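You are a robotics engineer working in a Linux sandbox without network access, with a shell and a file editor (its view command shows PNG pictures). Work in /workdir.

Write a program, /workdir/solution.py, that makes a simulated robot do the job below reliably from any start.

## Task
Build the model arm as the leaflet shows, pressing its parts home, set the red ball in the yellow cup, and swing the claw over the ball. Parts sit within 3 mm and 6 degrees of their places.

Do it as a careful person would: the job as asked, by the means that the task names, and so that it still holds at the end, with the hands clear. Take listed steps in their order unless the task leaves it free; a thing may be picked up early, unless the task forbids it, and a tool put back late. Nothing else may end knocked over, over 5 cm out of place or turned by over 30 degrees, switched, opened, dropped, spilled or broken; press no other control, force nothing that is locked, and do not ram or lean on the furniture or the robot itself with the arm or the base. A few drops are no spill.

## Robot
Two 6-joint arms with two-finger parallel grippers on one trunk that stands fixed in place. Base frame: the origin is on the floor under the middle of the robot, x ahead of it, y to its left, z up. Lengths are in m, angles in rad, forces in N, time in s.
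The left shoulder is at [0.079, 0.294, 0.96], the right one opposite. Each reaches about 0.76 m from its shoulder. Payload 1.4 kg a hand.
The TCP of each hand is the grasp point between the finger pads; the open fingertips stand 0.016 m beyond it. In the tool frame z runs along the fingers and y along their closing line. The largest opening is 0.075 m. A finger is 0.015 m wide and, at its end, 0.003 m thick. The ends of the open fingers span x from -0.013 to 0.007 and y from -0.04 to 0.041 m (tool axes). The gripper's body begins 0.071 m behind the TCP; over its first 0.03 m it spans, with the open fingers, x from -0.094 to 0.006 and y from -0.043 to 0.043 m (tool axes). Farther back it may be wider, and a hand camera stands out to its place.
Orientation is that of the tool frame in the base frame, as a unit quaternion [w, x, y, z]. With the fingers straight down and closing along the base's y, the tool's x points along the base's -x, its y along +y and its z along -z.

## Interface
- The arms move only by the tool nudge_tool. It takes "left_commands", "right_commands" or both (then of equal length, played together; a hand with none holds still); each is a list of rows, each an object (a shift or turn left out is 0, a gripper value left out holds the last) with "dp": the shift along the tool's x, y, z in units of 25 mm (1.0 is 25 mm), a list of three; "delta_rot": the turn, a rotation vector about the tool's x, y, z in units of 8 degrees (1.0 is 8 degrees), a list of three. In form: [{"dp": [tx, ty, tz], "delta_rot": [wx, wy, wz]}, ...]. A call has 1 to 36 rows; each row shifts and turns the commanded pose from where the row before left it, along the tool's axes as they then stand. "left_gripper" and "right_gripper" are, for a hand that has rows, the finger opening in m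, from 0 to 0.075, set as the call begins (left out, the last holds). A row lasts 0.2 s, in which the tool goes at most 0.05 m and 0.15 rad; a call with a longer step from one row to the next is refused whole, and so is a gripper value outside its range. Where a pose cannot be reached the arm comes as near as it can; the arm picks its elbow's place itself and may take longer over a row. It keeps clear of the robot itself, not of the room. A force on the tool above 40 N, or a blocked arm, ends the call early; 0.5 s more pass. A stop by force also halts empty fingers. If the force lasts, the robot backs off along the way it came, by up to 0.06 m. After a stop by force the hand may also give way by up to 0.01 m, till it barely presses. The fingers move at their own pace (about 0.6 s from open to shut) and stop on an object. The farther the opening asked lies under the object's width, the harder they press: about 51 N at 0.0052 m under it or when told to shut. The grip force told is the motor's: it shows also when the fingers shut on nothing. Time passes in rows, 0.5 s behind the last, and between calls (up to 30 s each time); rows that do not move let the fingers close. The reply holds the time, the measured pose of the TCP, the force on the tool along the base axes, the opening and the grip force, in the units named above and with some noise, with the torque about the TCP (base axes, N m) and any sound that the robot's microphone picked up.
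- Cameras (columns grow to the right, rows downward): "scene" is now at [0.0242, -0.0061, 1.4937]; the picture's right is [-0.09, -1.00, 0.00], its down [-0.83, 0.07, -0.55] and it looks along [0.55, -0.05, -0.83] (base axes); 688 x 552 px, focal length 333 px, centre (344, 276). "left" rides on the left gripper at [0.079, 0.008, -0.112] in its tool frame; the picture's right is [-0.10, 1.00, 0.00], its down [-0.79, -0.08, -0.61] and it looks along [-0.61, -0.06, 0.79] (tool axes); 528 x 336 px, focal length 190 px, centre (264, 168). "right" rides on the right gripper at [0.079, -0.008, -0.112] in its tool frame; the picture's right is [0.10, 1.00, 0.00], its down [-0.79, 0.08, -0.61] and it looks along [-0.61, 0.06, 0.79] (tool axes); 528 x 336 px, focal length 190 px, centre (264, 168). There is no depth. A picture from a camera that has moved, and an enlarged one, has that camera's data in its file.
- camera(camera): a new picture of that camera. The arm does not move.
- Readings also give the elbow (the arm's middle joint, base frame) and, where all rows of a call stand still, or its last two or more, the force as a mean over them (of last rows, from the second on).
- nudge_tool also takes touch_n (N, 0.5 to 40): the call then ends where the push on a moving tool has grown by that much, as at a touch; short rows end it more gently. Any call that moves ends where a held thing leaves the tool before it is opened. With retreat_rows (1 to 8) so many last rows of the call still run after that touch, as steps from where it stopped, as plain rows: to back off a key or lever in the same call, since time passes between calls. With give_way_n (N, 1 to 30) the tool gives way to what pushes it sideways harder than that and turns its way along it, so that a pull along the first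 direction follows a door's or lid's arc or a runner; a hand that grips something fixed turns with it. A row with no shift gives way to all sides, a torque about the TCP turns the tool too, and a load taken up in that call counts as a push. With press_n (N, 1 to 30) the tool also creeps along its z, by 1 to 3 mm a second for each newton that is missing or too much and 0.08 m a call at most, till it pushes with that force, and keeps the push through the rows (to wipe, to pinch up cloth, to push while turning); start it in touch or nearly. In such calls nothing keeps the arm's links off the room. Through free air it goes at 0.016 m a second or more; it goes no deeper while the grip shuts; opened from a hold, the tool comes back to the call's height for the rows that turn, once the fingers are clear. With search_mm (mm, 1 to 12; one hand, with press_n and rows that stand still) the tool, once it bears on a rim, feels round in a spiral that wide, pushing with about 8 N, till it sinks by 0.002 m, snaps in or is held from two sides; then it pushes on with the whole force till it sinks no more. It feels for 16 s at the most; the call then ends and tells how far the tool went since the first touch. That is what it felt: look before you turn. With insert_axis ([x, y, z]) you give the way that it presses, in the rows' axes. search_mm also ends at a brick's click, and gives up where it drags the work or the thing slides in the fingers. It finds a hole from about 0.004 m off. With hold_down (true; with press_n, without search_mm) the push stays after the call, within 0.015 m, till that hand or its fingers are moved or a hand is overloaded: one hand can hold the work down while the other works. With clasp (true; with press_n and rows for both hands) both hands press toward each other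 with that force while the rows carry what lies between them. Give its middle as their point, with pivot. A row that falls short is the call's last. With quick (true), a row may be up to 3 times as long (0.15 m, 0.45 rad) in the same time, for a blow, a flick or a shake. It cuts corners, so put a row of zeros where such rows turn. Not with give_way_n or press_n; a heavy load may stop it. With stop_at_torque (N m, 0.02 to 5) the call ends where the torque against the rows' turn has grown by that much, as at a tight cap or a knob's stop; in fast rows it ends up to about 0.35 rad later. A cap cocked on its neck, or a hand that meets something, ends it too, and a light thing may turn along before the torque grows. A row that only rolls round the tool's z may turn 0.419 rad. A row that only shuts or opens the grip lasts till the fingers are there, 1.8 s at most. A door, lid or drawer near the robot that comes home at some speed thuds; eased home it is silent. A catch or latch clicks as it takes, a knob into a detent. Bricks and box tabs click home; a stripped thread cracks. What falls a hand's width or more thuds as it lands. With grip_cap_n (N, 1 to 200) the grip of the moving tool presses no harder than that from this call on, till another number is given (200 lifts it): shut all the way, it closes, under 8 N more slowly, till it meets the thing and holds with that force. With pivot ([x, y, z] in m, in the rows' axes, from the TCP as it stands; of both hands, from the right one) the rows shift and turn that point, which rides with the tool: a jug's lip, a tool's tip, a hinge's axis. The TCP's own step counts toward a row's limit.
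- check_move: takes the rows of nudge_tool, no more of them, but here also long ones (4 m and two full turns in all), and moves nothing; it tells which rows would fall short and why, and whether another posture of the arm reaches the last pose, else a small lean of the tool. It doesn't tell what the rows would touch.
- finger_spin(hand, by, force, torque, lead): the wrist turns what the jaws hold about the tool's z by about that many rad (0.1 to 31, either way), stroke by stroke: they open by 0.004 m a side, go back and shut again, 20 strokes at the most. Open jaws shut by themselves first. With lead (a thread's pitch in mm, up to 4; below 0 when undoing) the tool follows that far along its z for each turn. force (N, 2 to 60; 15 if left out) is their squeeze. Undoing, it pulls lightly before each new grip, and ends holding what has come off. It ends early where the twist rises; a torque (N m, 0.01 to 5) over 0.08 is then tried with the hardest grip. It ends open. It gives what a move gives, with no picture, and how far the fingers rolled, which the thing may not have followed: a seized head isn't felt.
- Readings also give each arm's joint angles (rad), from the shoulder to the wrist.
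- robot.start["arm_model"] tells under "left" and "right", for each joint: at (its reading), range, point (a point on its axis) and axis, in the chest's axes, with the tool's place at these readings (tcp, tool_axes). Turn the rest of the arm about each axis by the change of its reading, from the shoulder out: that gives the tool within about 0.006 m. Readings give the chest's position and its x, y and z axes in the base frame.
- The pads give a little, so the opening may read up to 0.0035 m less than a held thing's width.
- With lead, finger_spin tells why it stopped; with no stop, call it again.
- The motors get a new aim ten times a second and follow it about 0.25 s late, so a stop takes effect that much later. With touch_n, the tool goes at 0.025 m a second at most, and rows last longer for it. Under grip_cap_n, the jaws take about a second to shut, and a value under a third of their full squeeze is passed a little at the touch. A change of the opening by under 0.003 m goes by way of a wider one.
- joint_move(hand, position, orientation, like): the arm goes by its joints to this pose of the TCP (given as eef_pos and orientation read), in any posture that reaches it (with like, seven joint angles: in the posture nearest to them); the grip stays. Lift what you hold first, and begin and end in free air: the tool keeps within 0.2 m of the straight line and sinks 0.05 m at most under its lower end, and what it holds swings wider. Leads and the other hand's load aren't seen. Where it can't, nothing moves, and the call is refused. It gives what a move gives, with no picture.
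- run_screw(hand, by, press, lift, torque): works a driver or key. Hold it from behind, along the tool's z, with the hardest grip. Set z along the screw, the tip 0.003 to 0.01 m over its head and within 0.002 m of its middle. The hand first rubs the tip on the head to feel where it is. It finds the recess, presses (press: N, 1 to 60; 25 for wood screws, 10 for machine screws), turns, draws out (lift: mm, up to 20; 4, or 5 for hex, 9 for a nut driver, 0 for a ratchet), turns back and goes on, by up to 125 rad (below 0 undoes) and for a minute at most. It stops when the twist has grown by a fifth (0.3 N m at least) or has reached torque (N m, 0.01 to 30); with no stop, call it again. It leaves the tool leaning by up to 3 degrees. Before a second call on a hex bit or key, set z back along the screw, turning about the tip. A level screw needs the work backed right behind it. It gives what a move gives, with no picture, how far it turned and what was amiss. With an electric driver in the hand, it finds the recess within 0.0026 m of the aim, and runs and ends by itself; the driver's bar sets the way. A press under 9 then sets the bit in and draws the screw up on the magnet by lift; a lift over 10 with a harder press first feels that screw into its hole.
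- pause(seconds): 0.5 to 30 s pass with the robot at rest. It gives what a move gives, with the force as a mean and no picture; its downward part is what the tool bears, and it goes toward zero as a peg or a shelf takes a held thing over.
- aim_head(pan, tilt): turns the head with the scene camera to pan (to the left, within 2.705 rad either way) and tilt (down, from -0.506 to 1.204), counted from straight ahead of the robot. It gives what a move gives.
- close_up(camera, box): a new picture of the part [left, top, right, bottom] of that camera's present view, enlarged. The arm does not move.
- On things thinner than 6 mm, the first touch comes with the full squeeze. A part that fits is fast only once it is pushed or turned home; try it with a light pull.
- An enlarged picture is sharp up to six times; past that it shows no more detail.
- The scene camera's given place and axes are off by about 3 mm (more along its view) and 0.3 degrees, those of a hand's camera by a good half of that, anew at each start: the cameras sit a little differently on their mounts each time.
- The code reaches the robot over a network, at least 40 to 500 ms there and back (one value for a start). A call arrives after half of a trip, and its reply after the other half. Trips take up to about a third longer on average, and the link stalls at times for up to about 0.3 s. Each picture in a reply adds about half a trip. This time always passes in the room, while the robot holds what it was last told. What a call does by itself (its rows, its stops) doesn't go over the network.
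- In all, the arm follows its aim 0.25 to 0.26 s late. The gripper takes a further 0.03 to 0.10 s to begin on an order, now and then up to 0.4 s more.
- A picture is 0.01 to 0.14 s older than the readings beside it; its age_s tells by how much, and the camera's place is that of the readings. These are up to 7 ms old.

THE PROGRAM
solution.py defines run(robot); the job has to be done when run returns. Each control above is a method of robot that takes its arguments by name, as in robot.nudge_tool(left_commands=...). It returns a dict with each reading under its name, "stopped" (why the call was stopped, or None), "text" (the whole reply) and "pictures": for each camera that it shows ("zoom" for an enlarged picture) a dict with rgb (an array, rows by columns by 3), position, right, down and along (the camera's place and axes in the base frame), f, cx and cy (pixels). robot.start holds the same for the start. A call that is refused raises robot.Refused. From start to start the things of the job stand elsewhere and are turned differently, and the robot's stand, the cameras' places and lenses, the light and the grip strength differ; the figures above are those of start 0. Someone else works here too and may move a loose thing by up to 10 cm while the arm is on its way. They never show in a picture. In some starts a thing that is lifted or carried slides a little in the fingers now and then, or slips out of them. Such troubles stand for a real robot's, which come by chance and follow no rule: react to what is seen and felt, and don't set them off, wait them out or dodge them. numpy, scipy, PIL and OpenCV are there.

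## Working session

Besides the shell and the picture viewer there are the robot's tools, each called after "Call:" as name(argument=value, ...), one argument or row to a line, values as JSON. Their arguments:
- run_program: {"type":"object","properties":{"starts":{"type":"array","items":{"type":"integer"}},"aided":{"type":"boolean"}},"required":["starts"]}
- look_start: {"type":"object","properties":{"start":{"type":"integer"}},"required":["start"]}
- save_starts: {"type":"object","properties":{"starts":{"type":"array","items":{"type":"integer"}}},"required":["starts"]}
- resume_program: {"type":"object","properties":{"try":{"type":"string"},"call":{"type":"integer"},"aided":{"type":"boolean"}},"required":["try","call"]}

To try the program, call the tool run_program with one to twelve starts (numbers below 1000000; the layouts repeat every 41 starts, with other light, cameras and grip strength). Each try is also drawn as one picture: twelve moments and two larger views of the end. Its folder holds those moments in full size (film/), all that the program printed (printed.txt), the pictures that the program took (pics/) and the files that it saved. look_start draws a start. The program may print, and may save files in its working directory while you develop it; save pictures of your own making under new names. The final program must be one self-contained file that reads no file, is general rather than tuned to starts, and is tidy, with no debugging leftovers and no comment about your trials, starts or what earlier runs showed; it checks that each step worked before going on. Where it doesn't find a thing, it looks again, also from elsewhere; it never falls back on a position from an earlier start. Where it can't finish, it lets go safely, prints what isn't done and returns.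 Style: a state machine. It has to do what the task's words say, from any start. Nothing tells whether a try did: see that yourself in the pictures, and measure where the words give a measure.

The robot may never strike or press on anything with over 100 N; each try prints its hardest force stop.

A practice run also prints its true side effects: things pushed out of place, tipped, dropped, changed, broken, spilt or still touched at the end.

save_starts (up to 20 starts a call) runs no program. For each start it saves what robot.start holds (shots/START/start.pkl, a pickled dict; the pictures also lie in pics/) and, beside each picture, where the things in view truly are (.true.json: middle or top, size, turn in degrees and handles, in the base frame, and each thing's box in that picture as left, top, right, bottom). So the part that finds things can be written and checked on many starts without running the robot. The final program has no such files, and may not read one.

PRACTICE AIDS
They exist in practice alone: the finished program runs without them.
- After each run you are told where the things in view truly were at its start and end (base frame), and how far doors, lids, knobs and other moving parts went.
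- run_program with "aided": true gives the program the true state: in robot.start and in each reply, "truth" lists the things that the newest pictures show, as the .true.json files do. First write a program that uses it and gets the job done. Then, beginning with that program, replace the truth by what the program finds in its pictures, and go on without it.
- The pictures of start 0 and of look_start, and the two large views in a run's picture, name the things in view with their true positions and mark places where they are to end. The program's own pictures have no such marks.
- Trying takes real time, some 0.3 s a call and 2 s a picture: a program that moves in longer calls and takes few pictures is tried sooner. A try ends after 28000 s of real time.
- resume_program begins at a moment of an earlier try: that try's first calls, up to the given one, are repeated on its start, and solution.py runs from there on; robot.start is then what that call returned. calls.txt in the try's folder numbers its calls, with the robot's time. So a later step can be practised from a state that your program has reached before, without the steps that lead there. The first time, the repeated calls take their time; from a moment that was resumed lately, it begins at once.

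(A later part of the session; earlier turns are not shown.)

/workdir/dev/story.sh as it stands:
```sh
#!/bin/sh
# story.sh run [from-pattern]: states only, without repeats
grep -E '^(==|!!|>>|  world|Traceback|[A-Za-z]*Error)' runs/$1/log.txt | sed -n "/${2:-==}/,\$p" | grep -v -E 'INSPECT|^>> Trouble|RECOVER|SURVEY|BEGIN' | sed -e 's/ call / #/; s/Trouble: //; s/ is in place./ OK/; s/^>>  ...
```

View /tmp/m.png

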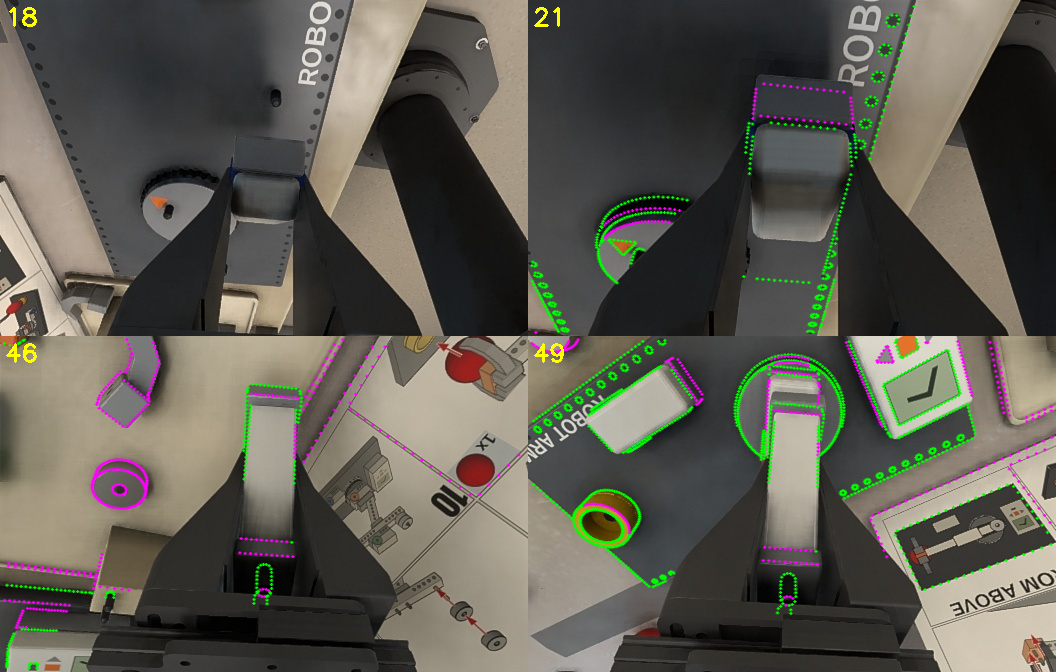

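```bash
cd /workdir; awk 'index($0,"call 60 PICK"){p=1} /call 73/{exit} p' runs/023_start16/log.txt | cut -c1-160; awk 'index($0,"call 183 MOUNT"){p=1} p' runs/023_start16/log.txt | grep -E "find_load|seat:" | head -8| cut -c1-160;  dev/story.sh 023_start7 | cut -c1-130 | grep -A12 "orange motor OK"; c=$(grep -h "PICK strut" runs/023_start7/log.txt | awk '{print $4}' | head -1);  awk -v c="call $c PICK" 'index($0,c){p=1} /call 206/{exit} p' runs/023_start7/log.txt | cut -c1-160
```

```text
== 123 call 60 PICK blue R(500,62,5)t16/g48L c1.9 route 3.2
   135 r travel<pick<pick n17 at [492.3  35.4 882.6] miss [3.5 -5.4 -1.5 | 0.4 -0.2 -0.9] w48.0 F [4.5, 4.0, 0.9] 
     fit#14/37 find_self 15 [2.4 3.6 4.4 | 0.8 -0.6 0.1] m0.78 n1282
     fit#14/38 find_part blue [0.1 -0.0 -0.2 | 0.1 -0.1 0.1] m0.76 n166
     fit#14/39 find_part blue [0.1 0.1 -0.3 | 0.3 -0.4 0.3] m0.75 n167
   138 r go<pick<pick n9 at [503.   43.7 807.9] miss [-1.1 -2.4 -5.6 | -0.5 0.4 0.4] w48.0 F [-4.0, -3.0, -0.7] 
     fit#15/40 find_self 15 [0.4 1.2 0.4 | 0.2 -0.1 0.0] m0.79 n910
     fit#15/41 find_part blue [-0.1 0.3 -0.5 | -0.1 -0.1 0.0] m0.78 n162
   140 r trim<pick<pick n3 at [502.6  43.1 807.8] miss [-1.2 -1.5 -5.6 | -0.3 0.6 0.0] w48.0 F [-0.3, 0.9, -0.9] 
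   141 r trim<pick<pick n3 at [501.   41.9 800.4] miss [0.3 0.1 1.6 | 0.2 -0.2 0.0] w48.0 F [-1.9, -1.9, -0.2] 
   143 r go<pick<pick n7 at [504.9  46.1 775.5] miss [-0.7 -0.1 -2.9 | -0.2 0.1 0.0] w48.0 F [0.4, 0.7, -0.5] 
     fit#16/42 find_self 15 [-0.1 1.5 0.5 | 0.1 -0.2 0.0] m0.74 n671
     fit#16/43 find_part blue [-0.2 0.3 -0.1 | 0.0 0.2 0.0] m0.89 n156
   145 r trim<pick<pick n3 at [505.3  45.9 774.8] miss [-1.2 0.2 -2.4 | -0.0 0.0 0.0] w48.0 F [4.8, 4.5, 0.0] 
   146 r trim<pick<pick n3 at [504.2  45.9 773.4] miss [0.5 -0.6 -1.0 | 0.0 0.1 0.1] w48.0 F [3.1, 2.9, 0.0] 
   148 r shut_on<pick<pick n1 at [505.   45.6 774.4]  w26.9 F [0.7, -1.2, -0.4] 
   151 r pick<pick n10 at [503.1  43.9 808.5] miss [1.8 1.7 8.0 | 0.5 -0.4 -0.1] w27.3 F [5.2, 3.6, -0.9] 
     fit#17/44 find_load blue [-0.3 -0.6 -0.8 | -0.2 -0.0 -0.4] m0.38 n145
     fit#17/45 find_load blue [0.1 0.3 -0.2 | -0.3 -0.0 -0.8] m0.44 n137
     fit#17/46 find_load blue [-0.6 -0.3 3.6 | 0.0 -0.1 -0.8] m0.43 n136
     fit#17/47 find_load blue [0.7 -1.7 0.2 | -0.1 -0.1 -0.9] m0.25 n140
     fit#17/48 find_load blue [-0.5 2.3 -1.1 | 2.6 1.0 0.7] m0.30 n111
     fit#17/49 find_load blue [1.1 -4.4 2.4 | -0.6 -0.4 -0.9] m0.39 n135
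     fit#17/50 find_load blue [0.5 -4.8 5.5 | 0.5 -0.2 -0.8] m0.39 n133
     fit#17/51 find_load blue [-1.9 4.3 1.1 | 0.5 -0.0 -0.2] m0.40 n146
     fit#17/52 find_load blue [0.8 0.5 -3.2 | 0.1 0.0 -0.7] m0.24 n142
     fit#17/53 find_load blue [-0.0 2.0 -2.2 | 0.1 0.0 -0.7] m0.24 n139
     fit#17/54 find_load blue [0.7 -0.9 -0.7 | -1.0 -0.2 -0.8] m0.39 n131
     fit#17/55 find_load blue [-0.0 -0.4 1.0 | 0.7 -0.0 -0.0] m0.38 n143
     fit#17/56 find_load blue [-0.3 -1.5 4.6 | 2.0 0.6 -0.2] m0.43 n132
     fit#17/57 find_load blue [-0.3 2.1 -1.2 | 1.5 0.8 -0.0] m0.34 n106
     fit#17/58 find_load blue [-0.9 1.8 2.8 | 0.4 0.2 -0.8] m0.36 n114
     fit#17/59 find_load blue [1.4 -5.7 3.4 | 1.6 0.4 -0.4] m0.42 n132
     fit#17/60 find_load blue [-1.4 4.0 -0.4 | -0.8 -0.7 -0.6] m0.39 n143
     fit#17/61 find_load blue [0.8 -0.4 -2.8 | 0.7 0.4 -0.0] m0.25 n148
     fit#17/62 find_load blue [-0.0 -0.3 0.2 | 0.3 0.1 -0.9] m0.25 n139
     fit#17/63 find_load blue [-0.3 1.1 0.6 | 0.2 0.2 -0.7] m0.42 n131
     fit#17/64 find_load blue [-1.1 0.4 4.6 | 0.2 -0.0 -0.7] m0.45 n132
     fit#17/65 find_load blue [0.3 -0.6 0.3 | 0.7 -0.0 -0.7] m0.28 n134
     fit#17/66 find_load blue [1.3 -3.0 -0.7 | -0.5 -0.3 -0.9] m0.44 n130
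     fit#17/67 find_load blue [0.6 -3.6 3.2 | -0.3 -0.2 -0.9] m0.42 n129
     fit#17/68 find_load blue [-0.1 -4.2 6.9 | 0.1 -0.3 -0.9] m0.41 n132
     fit#17/69 find_load blue [-1.3 4.4 -0.7 | 0.7 0.5 -0.6] m0.35 n135
     fit#17/70 find_load blue [1.1 2.3 -5.3 | -0.8 -0.3 -0.6] m0.26 n138
     fit#17/71 find_load blue [0.0 2.2 -2.2 | -0.4 -0.2 -0.9] m0.28 n133
     fit#17/72 find_load blue [-1.9 4.0 2.1 | -0.7 -0.2 -0.9] m0.31 n126
     fit#17/73 find_load blue [0.8 -0.6 -1.7 | 0.2 -0.1 0.1] m0.41 n134
     fit#17/74 find_load blue [0.1 -1.3 2.1 | 0.5 -0.2 -0.1] m0.42 n135
     fit#17/75 find_load blue [0.2 0.8 -0.1 | 1.0 0.8 -0.1] m0.33 n105
     fit#17/76 find_load blue [-1.1 2.4 1.5 | 0.5 0.2 -0.6] m0.37 n111
     fit#17/77 find_load blue [-1.0 0.7 4.3 | 1.3 0.4 -0.5] m0.29 n104
     fit#17/78 find_load blue [-0.3 3.9 -3.8 | 0.2 0.1 0.1] m0.40 n131
     fit#17/79 find_load blue [-1.0 3.5 -0.5 | 0.7 0.1 0.2] m0.40 n134
     fit#17/80 find_load blue [0.2 -0.5 -0.3 | 0.2 0.1 -0.3] m0.28 n141
     fit#17/81 find_load blue [-1.1 2.8 0.8 | -2.6 -1.1 -1.4] m0.43 n119
     fit#17/82 find_load blue [-0.6 0.8 1.9 | 0.3 0.1 -0.8] m0.35 n130
     fit#17/83 find_load blue [1.1 -0.6 -3.3 | 0.1 -0.4 -0.9] m0.25 n132
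     fit#17/84 find_load blue [0.7 -1.3 -0.3 | -3.3 -1.4 -1.5] m0.42 n116
     fit#17/85 find_load blue [0.0 -1.7 3.2 | -1.8 -0.8 -1.3] m0.45 n118
     fit#17/86 find_load blue [-0.7 -2.1 6.9 | -1.3 -0.7 -1.2] m0.43 n117
     fit#17/87 find_load blue [-1.1 5.0 -2.5 | 1.1 0.5 -0.5] m0.28 n129
     fit#17/88 find_load blue [1.4 1.4 -4.1 | 0.1 0.0 0.1] m0.26 n127
     fit#17/89 find_load blue [0.1 2.0 -2.2 | 1.1 0.1 -0.5] m0.28 n134
     fit#17/90 find_load blue [-2.0 5.1 0.1 | 0.4 0.0 -0.2] m0.42 n113
     fit#17/91 find_load blue [0.9 -1.1 -1.1 | 0.7 -0.1 0.6] m0.27 n129
     fit#17/92 find_load blue [1.2 -3.4 0.9 | 0.2 -0.2 0.1] m0.39 n132
     fit#17/93 find_load blue [-0.0 1.7 -1.9 | 7.7 3.1 1.3] m0.49 n88
     fit#17/94 find_load blue [-0.8 2.0 1.0 | 0.7 0.2 0.0] m0.36 n96
     fit#17/95 find_load blue [-1.6 1.8 4.4 | 1.1 0.3 -0.2] m0.41 n117
     fit#17/96 find_load blue [0.7 1.6 -5.1 | 0.0 -0.2 0.2] m0.36 n133
     fit#17/97 find_load blue [0.1 0.7 -1.2 | 0.7 0.1 0.3] m0.37 n132
     fit#17/98 find_load blue [-0.4 -0.0 2.4 | 1.2 0.3 0.5] m0.38 n132
     fit#17/99 find_load blue [-1.4 4.8 -1.2 | -0.3 -0.1 -0.6] m0.43 n114
     fit#17/100 find_load blue [0.0 1.5 -1.8 | 0.4 0.0 -0.8] m0.24 n118
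     fit#17/101 find_load blue [0.1 0.6 -0.9 | -0.1 -0.3 -1.2] m0.21 n124
     fit#17/102 find_load blue [0.5 0.6 -2.5 | -0.9 -0.2 -0.8] m0.43 n111
     fit#17/103 find_load blue [-0.3 0.2 1.5 | -1.3 -0.6 -1.2] m0.51 n111
     fit#17/104 find_load blue [-1.1 -0.2 5.6 | -1.7 -0.7 -1.3] m0.52 n109
     fit#17/105 find_load blue [-1.0 6.2 -4.3 | 1.1 0.4 -0.6] m0.24 n122
     fit#17/106 find_load blue [1.2 0.1 -3.2 | 0.8 -0.2 -0.4] m0.22 n130
     fit#17/107 find_load blue [-1.0 5.5 -8.2 | -0.0 0.2 0.3] m0.27 n128
     fit#34/156 find_load blue [-0.3 -0.3 -0.9 | -0.3 0.1 -0.6] m0.63 n124
    seat: part is off [-4.1 13.1 39.0 | 2.7 1.8 -0.6] swing 55.9 grip [-0.1 0.2 1.8 | 0.1 0.6 0.6]
     fit#35/159 find_load blue [-0.5 -0.1 -2.7 | -4.9 -0.5 -0.0] m0.66 n140
    seat: part is off [-10.0 5.0 13.1 | -2.6 1.4 0.3] swing 56.0 grip [0.3 0.5 3.5 | -0.2 5.4 0.2]
     fit#36/162 find_load blue [-0.4 0.4 -3.0 | -5.8 -0.7 -0.1] m0.66 n142
    seat: part is off [2.1 0.3 13.0 | -0.5 -1.8 -0.3] swing 56.2 grip [0.7 0.5 3.8 | -0.3 6.2 -0.0]
     fit#41/177 find_load controller [-0.7 -0.3 -0.0 | -0.0 0.1 0.4] m0.92 n291
     fit#42/178 find_load controller [-0.4 -0.7 -0.1 | -0.4 0.0 0.2] m0.93 n291
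   ok orange motor OK
== 308 #195 PICK strut R(499,45,5)t12/g38L c3.9 route 3.9
== 328 #206 MOUNT strut R(437,-257,60)t1/g38 c0.1 route 0.1
!! the strut does not go home
  world leaf(627,-34,131) boar(431,70,34) ball(583,-508,26) boom(368,144,27) gree(361,-22,21) weig(320,-359,5) weig(442,-30,11) ja
== 462 #302 MOUNT strut R(437,-257,60)t6/g38 c0.1 route 3.1
!! the strut does not go home
  world leaf(627,-34,131) boar(430,70,34) ball(583,-508,26) boom(368,144,27) gree(361,-22,21) weig(321,-359,5) weig(442,-30,11) ja
== 589 #388 STAGE strut R(364,-101,6)t7/g38 c0.0 route 5.5
== 612 #399 PICK strut R(363,-101,6)t10/g38 c0.0 route 2.2
== 628 #410 MOUNT strut R(437,-257,60)t16/g38 c0.1 route 0.1
   ok strut OK
== 650 #425 PICK boom L(368,185,5)t0/g38 c0.2 route 4.4
== 308 call 195 PICK strut R(499,45,5)t12/g38L c3.9 route 3.9
   316 r travel<pick<pick n28 at [482.  37. 893.] miss [1.6 -1.1 -2.4 | -0.6 -0.2 0.1] w37.9 F [-6.1, -3.3, -2.1] 
     fit#43/183 find_self 15 [0.4 -2.0 -1.1 | -0.2 0.1 -0.0] m0.77 n1021
     fit#43/184 find_part strut [0.1 0.0 -0.1 | 0.0 -0.1 0.3] m0.87 n374
     fit#43/185 find_part strut [0.1 -0.0 -0.2 | 0.0 -0.1 0.5] m0.87 n374
   319 r go<pick<pick n9 at [495.6  40.3 813.6] miss [-2.6 -1.2 -2.1 | -0.7 0.3 0.1] w37.9 F [-5.9, -4.6, -1.1] 
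     fit#44/186 find_self 15 [-0.6 0.8 -0.2 | 0.6 0.4 0.1] m0.80 n825
     fit#44/187 find_part strut [0.0 -0.1 0.0 | -0.1 0.1 0.1] m0.89 n375
   320 r trim<pick<pick n3 at [493.1  37.8 813.5] miss [0.5 0.4 -0.4 | 0.1 -0.2 0.1] w37.9 F [-2.8, -1.9, -0.3] 
   322 r go<pick<pick n7 at [497.2  41.6 782.4] miss [-0.5 -1.4 -0.6 | -0.1 0.2 0.1] w37.9 F [1.0, 0.2, -0.7] 
     fit#45/188 find_self 15 [-0.1 0.4 1.1 | -0.6 -0.1 -0.1] m0.77 n759
     fit#45/189 find_part strut [0.2 -0.1 -0.2 | 0.1 -0.0 1.0] m0.83 n337
   324 r trim<pick<pick n3 at [496.9  41.1 781. ] miss [-0.3 -0.1 0.2 | -0.1 -0.1 0.3] w37.9 F [-2.3, -1.9, -0.3] 
   325 r shut_on<pick<pick n1 at [496.6  41.4 781.3]  w19.2 F [-0.9, -0.3, -0.7] 
   328 r pick<pick n10 at [496.2  39.5 817.6] miss [0.4 1.8 5.8 | 0.5 -0.5 0.1] w19.2 F [3.2, 2.0, -0.2] 
     fit#46/190 find_load strut [-0.2 1.0 0.6 | 1.7 0.1 0.5] m0.79 n146
```

```bash
cd /workdir && wc -l src/*.py && ls runs 2>/dev/null | tail -5; ls
```

```text
    88 src/a_geometry.py
   189 src/b_shapes.py
   319 src/c_parts.py
   306 src/d_vision.py
    78 src/e_kinematics.py
   257 src/f_arm.py
    82 src/g_world.py
   327 src/h_survey.py
   222 src/i_plan.py
   434 src/j_skills.py
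   339 src/k_routes.py
   166 src/l_job.py
  2807 total
023_start18
023_start2
023_start5
023_start6
023_start7
__pycache__
bak
dev
mk.sh
pics
runs
shots
solution.py
src
start0
tab.py
tab2.py
```

```bash
cd /workdir && cat src/j_skills.py
```

```text
# ---------------------------------------------------------------------------------------------
# What a hand can do
# ---------------------------------------------------------------------------------------------

PARKED = np.array([-1.02, 0.31, 1.51, 1.33, 1.57, -1.02])
ROUGH = np.r_[1.3 * MM, 1.3 * MM, 1.3 * MM, 2.5 * DEG, 2.5 * DEG, 2.5 * DEG]
FINE = np.r_[0.55 * MM, 0.55 * MM, 0.1 * MM, 1.8 * DEG, 1.8 * DEG, 1.0 * DEG]
SLIDES = [np.r_[x * MM, 0, z * MM, EY * turn * DEG]
          for turn, x, z in itertools.product((0, -6, 6, -13, 13, -21, 21, -30, 30), (0, -5, 5), (0, 5, 10))]
SWING_SLACK = 0.5 * DEG
FEELERS = np.array([(0, 0, 0), (0, 0, 0), (1, 0, 0), (-1, 0, 0), (0, 1, 0), (0, -1, 0)]) * 1.5 * MM


def locate(view, bodies, others, centre, scatter):
    """The fit of bodies whose place in a picture is uncertain by scatter."""
    lever, prior = centre - view.eye, np.linalg.inv(scatter)
    fit = Fit([view], bodies, others, centre, prior, (12, 7, 4, 3))
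    if fit.match < 0.7:
        blur = 3.5 * np.sqrt(np.linalg.eigvalsh(scatter[:3, :3])[-1]) / norm(lever)
        turn = search_turn(view, bodies, others, np.clip(blur, 2.5 * DEG, 9 * DEG))
        second = Fit([view], bodies, others, centre, prior, (20, 12, 7, 4, 3), np.r_[np.cross(turn, lever), turn])
        fit = second if second.match > fit.match + 0.02 else fit
    return fit


def around(point, radius):
    return point + radius * np.array([EX, -EX, EY, -EY])


class Hand(Arm):
    """An arm that sees and handles the things of a world."""

    def __init__(self, robot, hand, world):
        super().__init__(robot, hand)
        self.world, self.partner = world, None
        self.parked, self.gape = False, 0.075
        self.grasp, self.first_grip, self.load_match, self.seat_error = None, None, 1.0, np.eye(4)

    def other_arm(self):
        other = self.partner
        return [] if other.parked else other.bodies(other.q, other.opening) + ([other.held] if other.load else [])

    def blinds(self):
        """What of the robot can hide things from this hand's camera."""
        return gripper(self.T, self.opening, FINGER)[:3] + [body for body in self.other_arm() if body.name not in KINDS]

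    def travel(self, goal, opening=None):
        self.parked = False
        q = self.attainable(self.chain.solve(goal)[0]) if goal.ndim == 2 else goal
        self.follow(way(self, q, self.world.scene(extra=self.other_arm())), opening)

    def park(self):
        if not self.parked:
            self.travel(PARKED)
            self.jump(PARKED)
            self.parked = True

    def first_free(self, poses, opening):
        """The first of some poses that is within reach and clear of things, or else the last."""
        scene = self.world.scene()
        return next((T for T in poses if self.chain.solve(T)[1] > 0.04 and scene.hand_clearance(T, opening) > 8 * MM),
                    poses[-1])

    def look(self, points, margin):
        """A picture from the hand, enlarged to show the points."""
        camera, middle = self.camera, points.mean(0)
        camera.T = self.T @ self.mount
        pixels = np.clip(camera.project(points), 0, camera.size)
        margin += 2 * np.sqrt(np.trace(self.scatter(middle)[:3, :3]))
        margin *= camera.f / norm(middle - camera.eye)
        size = np.clip(((np.ptp(pixels, axis=0) + 2 * margin) / camera.size).max(), 1 / 3, 0.85) * camera.size
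        corner = np.clip((pixels.min(0) + pixels.max(0) - size) / 2, 0, camera.size - size)
        return self.picture(np.r_[corner, corner + size])

    def find_self(self, view, bodies, centre, least=60):
        """Correct where the hand is taken to be, by known bodies in its picture. Tells if enough of them is in view."""
        bodies = [body for body in bodies if body.name != "leaflet"]
        others = [body for body in self.world.bodies() if body not in bodies] + self.blinds()
        others += [self.held] if self.load else []
        if len(Outline(view, bodies, others)) < least:
            return False
        scatter = self.scatter(centre)
        fit = locate(view, bodies, others, centre, scatter)
        surprise = fit.step @ np.linalg.solve(scatter + np.linalg.inv(spread(2, 1)), fit.step)
        if fit.match < 0.3 or surprise > 30:
            self.forget()
            raise Trouble(f"the {self.hand} camera does not show things where they were seen")
        self.correct(inverse(fit.motion) @ self.T, centre, np.linalg.inv(fit.information))
        view.T = self.T @ self.mount
        return True

    def find_part(self, part, known=False):
        """Look at a loose part and its surroundings, and correct its pose: little, if it is known from close by."""
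        view = self.look(skin(part), 30 * MM)
        self.find_self(view, self.world.bodies(), part.middle)
        others = self.blinds() + self.world.bodies(part)
        if colours(view, part, others)[2] < 0.25:
            return
        fit = Fit([view], [part], others, part.middle, spread((1.2, 1.2, 0.7), (0.7, 0.7, 1.2)), (12, 7, 4, 3))
        if not known or fit.match < 0.42:
            free = locate(view, [part], others, part.middle, np.linalg.inv(spread((3, 3, 1), (1.5, 1.5, 4))))
            fit = free if free.match > fit.match + 0.03 or (free.count > 100 and free.match > 0.7) else fit
        found = part.at(fit.motion @ part.T)
        if fit.match * (1 if known or fit.match > 0.6 else novelty(view, found, others)) < 0.42:
            raise Trouble(f"the {part.name} does not show as it was seen")
        part.T = found.T
        if norm(fit.step[:3]) > 10 * MM:
            raise Trouble(f"the {part.name} lies {norm(fit.step[:3]) / MM:.0f} mm from where it was seen")

    def find_load(self, view):
        """Correct how the load lies in the fingers. That it has slid, and more so turned, needs good evidence."""
        T, others, play = self.T, self.blinds() + self.world.bodies(), self.grasp.play

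        def fitted(grip, shift, turn, start=np.zeros(6)):
            held = self.load.at(T @ grip)
            fit = Fit([view], [held], others, T[:3, 3], spread((shift, 2, shift), (1, turn, play), T[:3, :3]),
                      (12, 7, 4, 3), np.r_[T[:3, :3] @ start[:3], T[:3, :3] @ start[3:]])
            return fit.match, inverse(T) @ fit.motion @ held.T

        match, self.grip = fitted(self.first_grip, 1.3, 1.5, gap(np.eye(4), self.grip @ inverse(self.first_grip)))
        needed, before = match + 0.14, self.grip
        swivels = [np.r_[0, 0, 0, EZ * share * play * DEG] for share in (-2, 2, -4, 4) if play > 1]
        for slide in swivels + SLIDES if match < min(0.6, self.load_match - 0.1) else ():
            turn = norm(slide[3:])
            if needed + turn < 0.95:
                slid, grip = fitted(pose(slide[:3], rot(slide[3:])) @ before, 4, 3)
                if slid > max(needed + turn, 0.45):
                    match, needed, self.grip, self.first_grip = slid, slid - turn + 0.03, grip, grip
        self.load_match = match

    def look_at_load(self, place=None, needed=True):
        """A picture of the load near the fingers, and of a place; the grip is corrected by it."""
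        if self.has_lost_load():
            raise Trouble(f"the {self.load.name} has left the {self.hand} hand")
        points = skin(self.held)
        points = np.r_[points[np.linalg.norm(points - self.T[:3, 3], axis=1) < 0.075], around(self.T[:3, 3], 0.02)]
        view = self.look(points if place is None else np.r_[points, around(place, 0.035)], 15 * MM)
        self.find_load(view)
        if needed and not self.sees_load():
            raise Trouble(f"the {self.load.name} does not show in the {self.hand} hand")
        return view

    def find_model(self, view, centre, pushed=False):
        """Correct the hand's pose and the turntable's angle by a picture of the model.

        Without the base in view only one of them can be told: the angle, if the turntable has just been pushed.
        """
        world = self.world
        tower, axis = world.tower(), world.model["turntable"].T[:3, 3]
        if self.find_self(view, [body for body in world.model.values() if body not in tower[1:]], centre, 200) or pushed:
            others = [body for body in world.bodies() if body not in tower] + ([self.held] if self.load else [])
            fit = Fit([view], tower, others + self.blinds(), axis, spread(0.01, (0.01, 0.01, 3)), (24, 12, 7, 4, 3))
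            world.turn_tower(fit.motion if fit.match > 0.3 else np.eye(4))
        else:
            self.find_self(view, world.model.values(), centre)

    def find_seat(self, step):
        """Look at the load over its seat, and give the pose of that seat."""
        world = self.world
        seat, parent = world.seat(step), world.model[step.parent]
        view = self.look_at_load(seat[:3, 3])
        self.find_model(view, seat[:3, 3])
        if parent in world.tower():
            fit = Fit([view], [parent], self.blinds() + [self.held] + world.bodies(parent), seat[:3, 3],
                      spread(1.5, (0.5, 0.5, 0.7)), (12, 7, 4, 3))
            if fit.count > 40 and fit.match < 0.3:
                raise Trouble(f"the {step.parent} does not show where it was")
            self.seat_error = fit.motion if fit.count > 40 else self.seat_error
        seat = self.seat_error @ world.seat(step)
        if len(KINDS[step.kind].turns) > 1:
            seat = seat @ flat_pose(0, 0, 0, yaw_of(inverse(seat) @ self.held.T))
        return seat

    def shut_on(self, part, grasp):
        """The fingers centre and square the part; along the pads it stays as they found it."""
        off = gap(np.eye(4), inverse(part.T @ grasp.T) @ self.T) * (1, 0, 1, 0, 1, 0)
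        if norm(off[:3]) > 8 * MM:
            raise Trouble(f"the {self.hand} hand stays {norm(off[:3]) / MM:.0f} mm short of the {part.name}")
        self.play([self.aim], 0.0)
        if self.opening < 2 * MM:
            self.world.refuted.append(part.middle)
        if not -6 * MM < self.opening - grasp.width < 4 * MM:
            raise Trouble(f"the {self.hand} fingers shut to {self.opening / MM:.0f} mm on the {part.name}")
        self.load, self.grasp, self.load_match = part, grasp, 1.0
        self.grip = self.first_grip = inverse(grasp.T @ pose(off[:3], rot(off[3:])))

    def sees_load(self):
        return self.load_match >= 0.25

    def has_lost_load(self):
        return self.load is not None and self.opening < self.grasp.width - 7 * MM

    def let_go(self, gape):
        self.relax(rows=2)
        self.play([self.aim], gape)
        self.load, self.gape = None, gape

    def pick(self, part, hold):
        part.T, tool, self.gape = hold.part, inverse(hold.part) @ hold.T, hold.gape
        self.travel(self.first_free([outer(hold.T, share) for share in (2.2, 1.6, 1.0)], hold.gape), hold.gape)
        self.find_part(part)
        for share, within in ((0.6, ROUGH * (1.3, 1.3, 3, 1, 1, 1)), (0.0, ROUGH)):
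            self.go(outer(part.T @ tool, share), 0.008 + 0.012 * share)
            self.find_part(part, known=True)
            self.trim(outer(part.T @ tool, share), within)
        self.shut_on(part, hold.grasp)
        self.world.loose.remove(part)
        self.world.carried.append(part)
        up = raised(self.T, 12 * MM)
        above = self.first_free([raised(up, 0.03), raised(up, 0.015), outer(up, 0.6)], self.opening)
        self.follow(np.r_[self.line(up, 0.004), self.line(above, 0.012, up)])
        self.look_at_load(needed=False)

    def hover(self, T, least, target=None):
        """Carry the load to above a pose of the tool, and a little aside if it would hide a target from there."""
        def shows(tool):
            self.camera.T = tool @ self.mount
            blinds = gripper(tool, self.opening, FINGER)[:3] + [self.load.at(tool @ self.grip)]
            return len(Outline(self.camera, [target], blinds)) > 90

        poses = [raised(T, least + more) for more in (0.03, 0.018, 0.008, 0)]
        if target and not shows(poses[0]):
            aside = [tool @ pose(EY * side) for tool in poses[:2] for side in (0.03, -0.03, 0.045, -0.045)]
            poses = list(filter(shows, aside)) + poses
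        self.travel(self.first_free(poses, self.opening))

    def lay_down(self, hold, looking=True):
        part, place = self.load, hold.part[:3, 3]
        self.hover(hold.T, 12 * MM)
        for height in (7 * MM, 0.0):
            if looking:
                self.find_self(self.look_at_load(place, needed=False), self.world.bodies(), place)
            goal = raised(hold.T @ inverse(self.grip @ hold.grasp.T), height)
            self.go(goal, 0.006)
            self.trim(goal, ROUGH * (2, 2, 1, 1, 1, 2), 2)
        self.press(raised(self.T, -1.5 * MM), place, 1.0)
        part.T = shifted(hold.part, (self.T[:3, 3] - goal[:3, 3]) * (1, 1, 0))
        self.let_go(hold.gape)
        self.world.carried.remove(part)
        self.world.loose.append(part)
        self.go(outer(self.T))
        self.find_part(part)

    def take_over(self, give, take):
        """Take the load out of the other hand."""
        giver = self.partner
        giver.travel(give.T)
        giver.look_at_load()
        part, self.gape = giver.load, take.gape
        part.T = giver.held.T
        self.travel(backed(part.T @ take.grasp.T, 0.06), take.gape)
        scatter = self.scatter(part.middle) + giver.scatter(part.middle) + np.linalg.inv(spread(2, 1))
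        for back in (0.04, 0.018, 0.0, 0.0):
            view = self.look(skin(part), 20 * MM + 2 * np.sqrt(scatter[0, 0]))
            fit = locate(view, [part], self.blinds(), part.middle, scatter)
            if fit.match < 0.35:
                raise Trouble(f"the {part.name} does not show in the other hand")
            part.T = fit.motion @ part.T
            scatter = np.linalg.inv(spread(2, 1.2)) + (scatter if fit.match < 0.6 else np.linalg.inv(fit.information))
            goal = backed(part.T @ take.grasp.T, back)
            if norm(gap(self.T, goal)[:3]) > 6 * MM:
                self.go(goal, 0.008)
            if back < 0.03:
                self.trim(goal, ROUGH, 2)
            if norm(gap(self.T, goal)[:3]) > 12 * MM:
                raise Trouble(f"the {self.hand} hand is held up on its way to the {part.name}")
        self.shut_on(part, take.grasp)
        giver.let_go(give.gape)
        giver.go(backed(giver.T, 0.05), 0.008)
        giver.park()
        self.look_at_load(needed=False)

    def align(self, step, feeler):
        """Hover with the holes of the load over their pegs; gives the pose of the seat."""
        within = FINE * (1, 1, 1, 1, 1, 8 if len(KINDS[step.kind].turns) > 1 else 1)
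        for _ in range(5):
            seat = shifted(self.find_seat(step), feeler)
            goal, local = raised(seat, step.travel) @ inverse(self.grip), self.grip[:3, 3]
            far = self.held.T[2, 3] > seat[2, 3] + step.travel + 10 * MM or norm(gap(self.T, goal)[3:]) > 6 * DEG
            if far:
                self.go(self.chain.forward(self.dropped(self.chain.solve(goal)[0], local,
                                                        seat[2, 3] + step.travel + 6 * MM)), 0.008)
            elif self.line_up(goal, local, within) < 1.5 * MM:
                break
        return seat

    def height_over(self, seat):
        return self.held.T[2, 3] - seat[2, 3]

    def has_snapped(self):
        return "snap" in self.reply["text"]

    def find_pegs(self, step, seat):
        """Let the load down, and wiggle it if it stands on its pegs. Tells if they have gone into its holes."""
        landing = self.dropped(self.q, self.grip[:3, 3], seat[2, 3] + step.travel - 2 * MM)
        entry = raised(seat, step.travel - 4 * MM) @ inverse(self.grip)
        for force, radius in ((1.0, 0), (3.0, 0), (3.0, 1.2 * MM), (3.0, 2.4 * MM)):
            if radius:
                self.wiggle(entry, seat[:3, 3], min(force, step.force), radius)
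            else:
                self.lean(landing, seat[:3, 3], min(force, step.force))
            if self.has_snapped() or self.height_over(seat) < max(step.travel - 4.5 * MM, 3 * MM):
                return True
        return False

    def press_home(self, step, seat):
        """Press the load down its pegs, ever harder. Tells if it snapped in, or came down all the way."""
        force = 2.0
        while force <= step.force and not self.has_snapped():
            before = self.height_over(seat)
            self.press(raised(seat, max(before - 5 * MM, 0)) @ inverse(self.grip), seat[:3, 3], force)
            force += 2.0 * (before - self.height_over(seat) < 1.5 * MM)
        return self.has_snapped() or (not step.snaps and self.height_over(seat) < 1.5 * MM)

    def grip_higher(self, gape):
        """Take a load that is on its pegs anew, if the fingertips may be what keeps it from going down."""
        held = self.held
        if lowest(FINGER, self.T) < held.T[2, 3] + 5 * MM:
            self.play([self.aim], gape)
            self.go(raised(self.T, 3 * MM), 0.004)
            self.play([self.aim], 0.0)
            self.grip = self.first_grip = inverse(self.T) @ held.T

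    def is_fast(self):
        """Try the load with a light pull."""
        self.relax()
        before = self.T[2, 3]
        self.go(raised(self.T, 7 * MM), 0.004)
        return self.T[2, 3] - before < 2.5 * MM

    def fit_part(self, step, hold):
        """Press the load home on its seat, feeling round it if it stands on its pegs."""
        self.seat_error = np.eye(4)
        self.hover(hold.T, step.travel + 12 * MM, self.world.model[step.parent])
        for feeler in FEELERS:
            seat = self.align(step, feeler)
            if self.find_pegs(step, seat) and self.press_home(step, seat):
                break
            self.relax()
            seat = self.find_seat(step)
            off = norm(gap(seat, self.held.T)[:3])
            if off < 2.2 * MM and not step.snaps:
                break
            if off < 4.5 * MM:
                self.grip_higher(hold.gape)
                if self.press_home(step, seat) or (step.snaps and self.is_fast()):
                    break
            self.go(raised(self.T, step.travel + 6 * MM - self.height_over(seat)), 0.005)
        else:
            raise Trouble(f"the {step.name} does not go home")
        part = self.load
        self.let_go(hold.gape)
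        self.world.carried.remove(part)
        part.T = self.world.seat(step)
        self.world.model[step.name] = part
        self.go(outer(self.T), 0.008)

    def inspect(self, step):
        """Look at a part that has been let go. One that stands proud of its seat counts as loose again."""
        world, part = self.world, self.world.model[step.name]
        view = self.look(skin(part)[np.linalg.norm(skin(part) - self.T[:3, 3], axis=1) < 0.15], 25 * MM)
        self.find_model(view, part.middle)
        fits = [Fit([view], [part], self.blinds() + world.bodies(part), part.T[:3, 3], spread((2, 2, 4), 2),
                    (12, 7, 4, 3), np.r_[EZ * lift * MM, 0, 0, 0]) for lift in (0, 5, 10)]
        fit = max(fits, key=lambda fit: fit.match + 0.12 * (fit is fits[0]))
        if fit.match < 0.25:
            raise Trouble(f"the {step.name} does not show on its seat")
        if fit.step[2] > 3.5 * MM and not step.snaps:
            part.T = fit.motion @ part.T
            world.loose.append(world.model.pop(step.name))
            raise Trouble(f"the {step.name} stands {fit.step[2] / MM:.0f} mm above its seat")

    def push_boom(self, hold, end):
        """Straddle the boom with open fingers and push it round to an angle."""
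        world, boom = self.world, self.world.model["boom"]

        def straddling(angle, aside=0.0):
            across = EY * aside * np.sign(hold.grasp.T[1, 1])
            return world.imagined(swing=angle).model["boom"].T @ hold.grasp.T @ pose(across)

        def check():
            view = self.look(np.r_[around(apply(boom.T, (0.1, 0, 0)), 0.07), [world.model["base"].middle]], 20 * MM)
            self.find_model(view, self.T[:3, 3], pushed=side != 0)
            self.find_self(view, world.model.values(), self.T[:3, 3])

        self.gape, play = hold.gape, (hold.gape - hold.grasp.width) / 2
        lead, side = -2 * MM, 0
        self.travel(self.first_free([outer(hold.T, share) for share in (1.6, 1.0)], hold.gape), hold.gape)
        for share in (0.5, 0.0):
            check()
            self.go(outer(straddling(world.swing()), share), 0.008)
        for _ in range(16):
            check()
            now = world.swing()
            if abs(end - now) < SWING_SLACK:
                break
            lead = lead + 0.1 * abs(end - now) if side == np.sign(end - now) and abs(end - now) < 3 * DEG else -2 * MM
            side = np.sign(end - now)
            goal = now + np.clip(end - now, -14 * DEG, 14 * DEG)
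            poses = [straddling(angle, side * (play + min(lead, 6 * MM)))
                     for angle in np.linspace(now, goal, int(abs(goal - now) / (2 * DEG)) + 2)]
            self.follow(self.chain.solve(np.array(poses))[0])
            world.turn_tower(world.imagined(swing=goal).model["boom"].T @ inverse(boom.T))
        self.go(straddling(world.swing()), 0.004)
        self.go(outer(straddling(world.swing())), 0.008)

    def look_over(self, spot, roll, reach):
        """Search the desk round a spot for what is missing, from close by and with the hand rolled by an angle."""
        heading = rot(EZ * np.arctan2(*(spot - self.chain.points[0])[1::-1]))
        poses = [pose(spot + heading @ (-back, 0, height), heading @ rot(EY * (np.pi - tilt * DEG)) @ rot(EZ * roll))
                 for height in (0.21, 0.27) for back, tilt in ((0, 0), (0.03, 5), (0.06, 15), (0.1, 25), (0.16, 36))]
        scene = self.world.scene()
        poses = [T for T in poses if self.chain.solve(T)[1] > 0.06 and scene.hand_clearance(T, 0.075) > 0.025]
        if poses:
            self.partner.park()
            self.travel(poses[0], 0.075)
            self.find_self(self.look(around(spot, 0.15), 0.0), self.world.bodies(), spot)
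            region = spot[[0, 0, 1, 1]] + reach * np.array([-1, 1.4, -1, 1])
            views = [self.picture(box) for box in tiles(self.camera, region, self.world.floor)]
            Finder(views, self.world, region, self.blinds()).find_missing()

    def withdraw(self):
        """Get clear of whatever the hand was at."""
        if self.has_lost_load():
            self.world.carried.remove(self.load)
            self.load = None
        if self.parked:
            return
        if not self.load:
            self.relax(max(self.gape, self.opening), 4)
        ways = [raised(self.T, 0.035), raised(self.T, 0.015)] if self.load else [outer(self.T), backed(self.T, 0.03)]
        for T in ways:
            if self.chain.solve(T)[1] > -0.05:
                return self.go(T, 0.008)
```

```bash
cd /workdir && cat src/l_job.py
```

```text
# ---------------------------------------------------------------------------------------------
# The job, as a state machine
# ---------------------------------------------------------------------------------------------

class Job:
    """Each state is a method that does its work and gives the next state."""

    MOST_TROUBLES, MOST_MOVES = 8, 24

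    def __init__(self, robot):
        self.robot, self.world = robot, World()
        self.hands = [Hand(robot, side, self.world) for side in ("left", "right")]
        for hand, partner in zip(self.hands, self.hands[::-1]):
            hand.partner = partner
        self.part, self.route, self.step = None, None, None
        self.misgivings, self.troubles, self.moves, self.searches, self.sought = {}, 0, 0, 0, []

    def run(self):
        state = State.BEGIN
        while state is not State.DONE:
            try:
                state = getattr(self, state.name.lower())()
            except (Trouble, self.robot.Refused) as trouble:
                print(f"Trouble: {trouble}.")
                self.troubles += 1
                state = State.RECOVER if self.troubles <= self.MOST_TROUBLES else State.GIVE_UP

    def hand_for(self, hold):
        hold.arm.partner.park()
        return hold.arm

    def look_at_desk(self):
        for hand in self.hands:
            hand.park()
        view = View(self.robot.camera(camera="scene")["pictures"]["scene"])
        views = [View(self.robot.close_up(camera="scene", box=box.tolist())["pictures"]["zoom"])
                 for box in tiles(view, DESK, self.world.floor)]
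        Finder(views, self.world, DESK).survey()

    def missing_parts(self):
        return [name for name in self.world.missing() if KINDS[name].holds]

    def begin(self):
        for hand in self.hands:
            hand.jump(PARKED)
            hand.parked = True
        self.robot.aim_head(pan=-0.04, tilt=0.98)
        return State.SURVEY

    def survey(self):
        self.look_at_desk()
        if self.part in self.world.loose and self.part.middle[2] < self.world.floor + 0.055:
            return State.EXAMINE
        return State.SEARCH if set(self.missing_parts()) - set(self.sought) else State.CHOOSE

    def look_over(self, spot, reach):
        hand = min((hand for hand in self.hands if not hand.load), key=lambda hand: norm(hand.chain.points[0] - spot))
        hand.look_over(np.r_[spot[:2], self.world.floor], (1.2, -1.2, 0.0)[self.searches % 3], reach)

    def examine(self):
        """Forget how the part that gave trouble was taken to lie, and find it anew from close by."""
        part, self.part = self.part, None
        self.world.loose.remove(part)
        for _ in range(2):
            if part.name in self.missing_parts():
                self.look_over(part.middle, 0.09)
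                self.searches += 1
        if part.name not in self.missing_parts():
            return State.CHOOSE
        self.world.refuted.append(part.middle)
        return State.SURVEY

    def search(self):
        """Look for missing parts with the hands: over the board, over the base and beyond their ends."""
        plates, self.sought = [body.middle for body in self.world.bodies() if body.name in PLATES], self.missing_parts()
        middle, along = np.mean(plates, axis=0), unit(plates[0] - plates[-1] + 1e-6 * EY)
        for way_along in (0.06, 0.28, -0.16, -0.38, 0.5):
            if self.missing_parts():
                self.look_over(middle + way_along * along, 0.17)
        self.searches += 1
        return State.CHOOSE

    def choose(self):
        world, self.moves, self.part = self.world, self.moves + 1, None
        if self.moves > self.MOST_MOVES:
            return State.GIVE_UP
        if not world.to_do():
            self.route = swing_route(world, self.hands, 0.0, self.misgivings)
            return State.SWING if abs(world.swing()) > SWING_SLACK else State.VERIFY
        self.step = world.to_do()[0]
        if not any(body.name == self.step.kind for body in world.loose + world.carried):
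            self.sought, world.refuted, world.least_score = [], [], 0.4
            raise Trouble(f"the {self.step.name} is not to be found")
        self.part, self.route = next_route(world, self.hands, self.misgivings)
        if not self.route.state:
            raise Trouble(f"there is no way to bring the {self.step.name} to its place")
        return self.route.state

    def pick(self):
        self.hand_for(*self.route.holds).pick(self.part, *self.route.holds)
        return State.CHOOSE

    def stage(self):
        self.hand_for(*self.route.holds).lay_down(*self.route.holds)
        return State.CHOOSE

    def hand_over(self):
        give, take = self.route.holds
        self.hand_for(give).partner.take_over(give, take)
        return State.CHOOSE

    def mount(self):
        self.hand_for(*self.route.holds).fit_part(self.step, *self.route.holds)
        return State.INSPECT

    def inspect(self):
        self.route.holds[0].arm.inspect(self.step)
        print(f"The {self.step.name} is in place.")
        self.misgivings, self.troubles, self.moves, self.world.least_score = {}, 0, 0, 0.5
        return State.CHOOSE

    def swing(self):
        if not self.route.state:
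            raise Trouble("there is no way to swing the claw")
        self.hand_for(self.route.holds[0]).push_boom(self.route.holds[0], self.route.angle)
        return State.CHOOSE

    def verify(self):
        """With the hands clear, see from the head that all is in place and that the claw is over the ball."""
        self.look_at_desk()
        if self.world.to_do() or abs(self.world.swing()) > 2 * SWING_SLACK:
            return State.CHOOSE
        print(f"The model is built, and the claw stands {abs(self.world.swing()) / DEG:.1f} degrees off the cup.")
        for name in self.world.unseen:
            print(f"Not confirmed: the {name} does not show on its seat.")
        return State.DONE

    def recover(self):
        for hold in self.route.holds if self.route else ():
            grasp = hold.arm.grasp if hold.grasp.taken else hold.grasp
            for key in ((hold.arm, grasp), (hold.arm, grasp.width)):
                self.misgivings[key] = self.misgivings.get(key, 0) + 1.0
        self.route = None
        for hand in self.hands:
            hand.withdraw()
        return State.SURVEY

    def give_up(self):
        """Put down what is held, draw the hands back and tell what is left."""
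        for hand in self.hands:
            with contextlib.suppress(Trouble, self.robot.Refused):
                hand.withdraw()
            for looking in (True, False, False):
                with contextlib.suppress(Trouble, self.robot.Refused):
                    if hand.load:
                        router = Router(self.world, self.hands, hand.load, self.step, {})
                        for hold in router.from_hand(hand, router.anywhere).holds:
                            hand.lay_down(hold, looking)
            with contextlib.suppress(Trouble, self.robot.Refused):
                hand.park()
        print("Not done: " + ", ".join([step.name for step in self.world.to_do()] + ["swinging the claw"]) + ".")
        return State.DONE


def run(robot):
    Job(robot).run()
```

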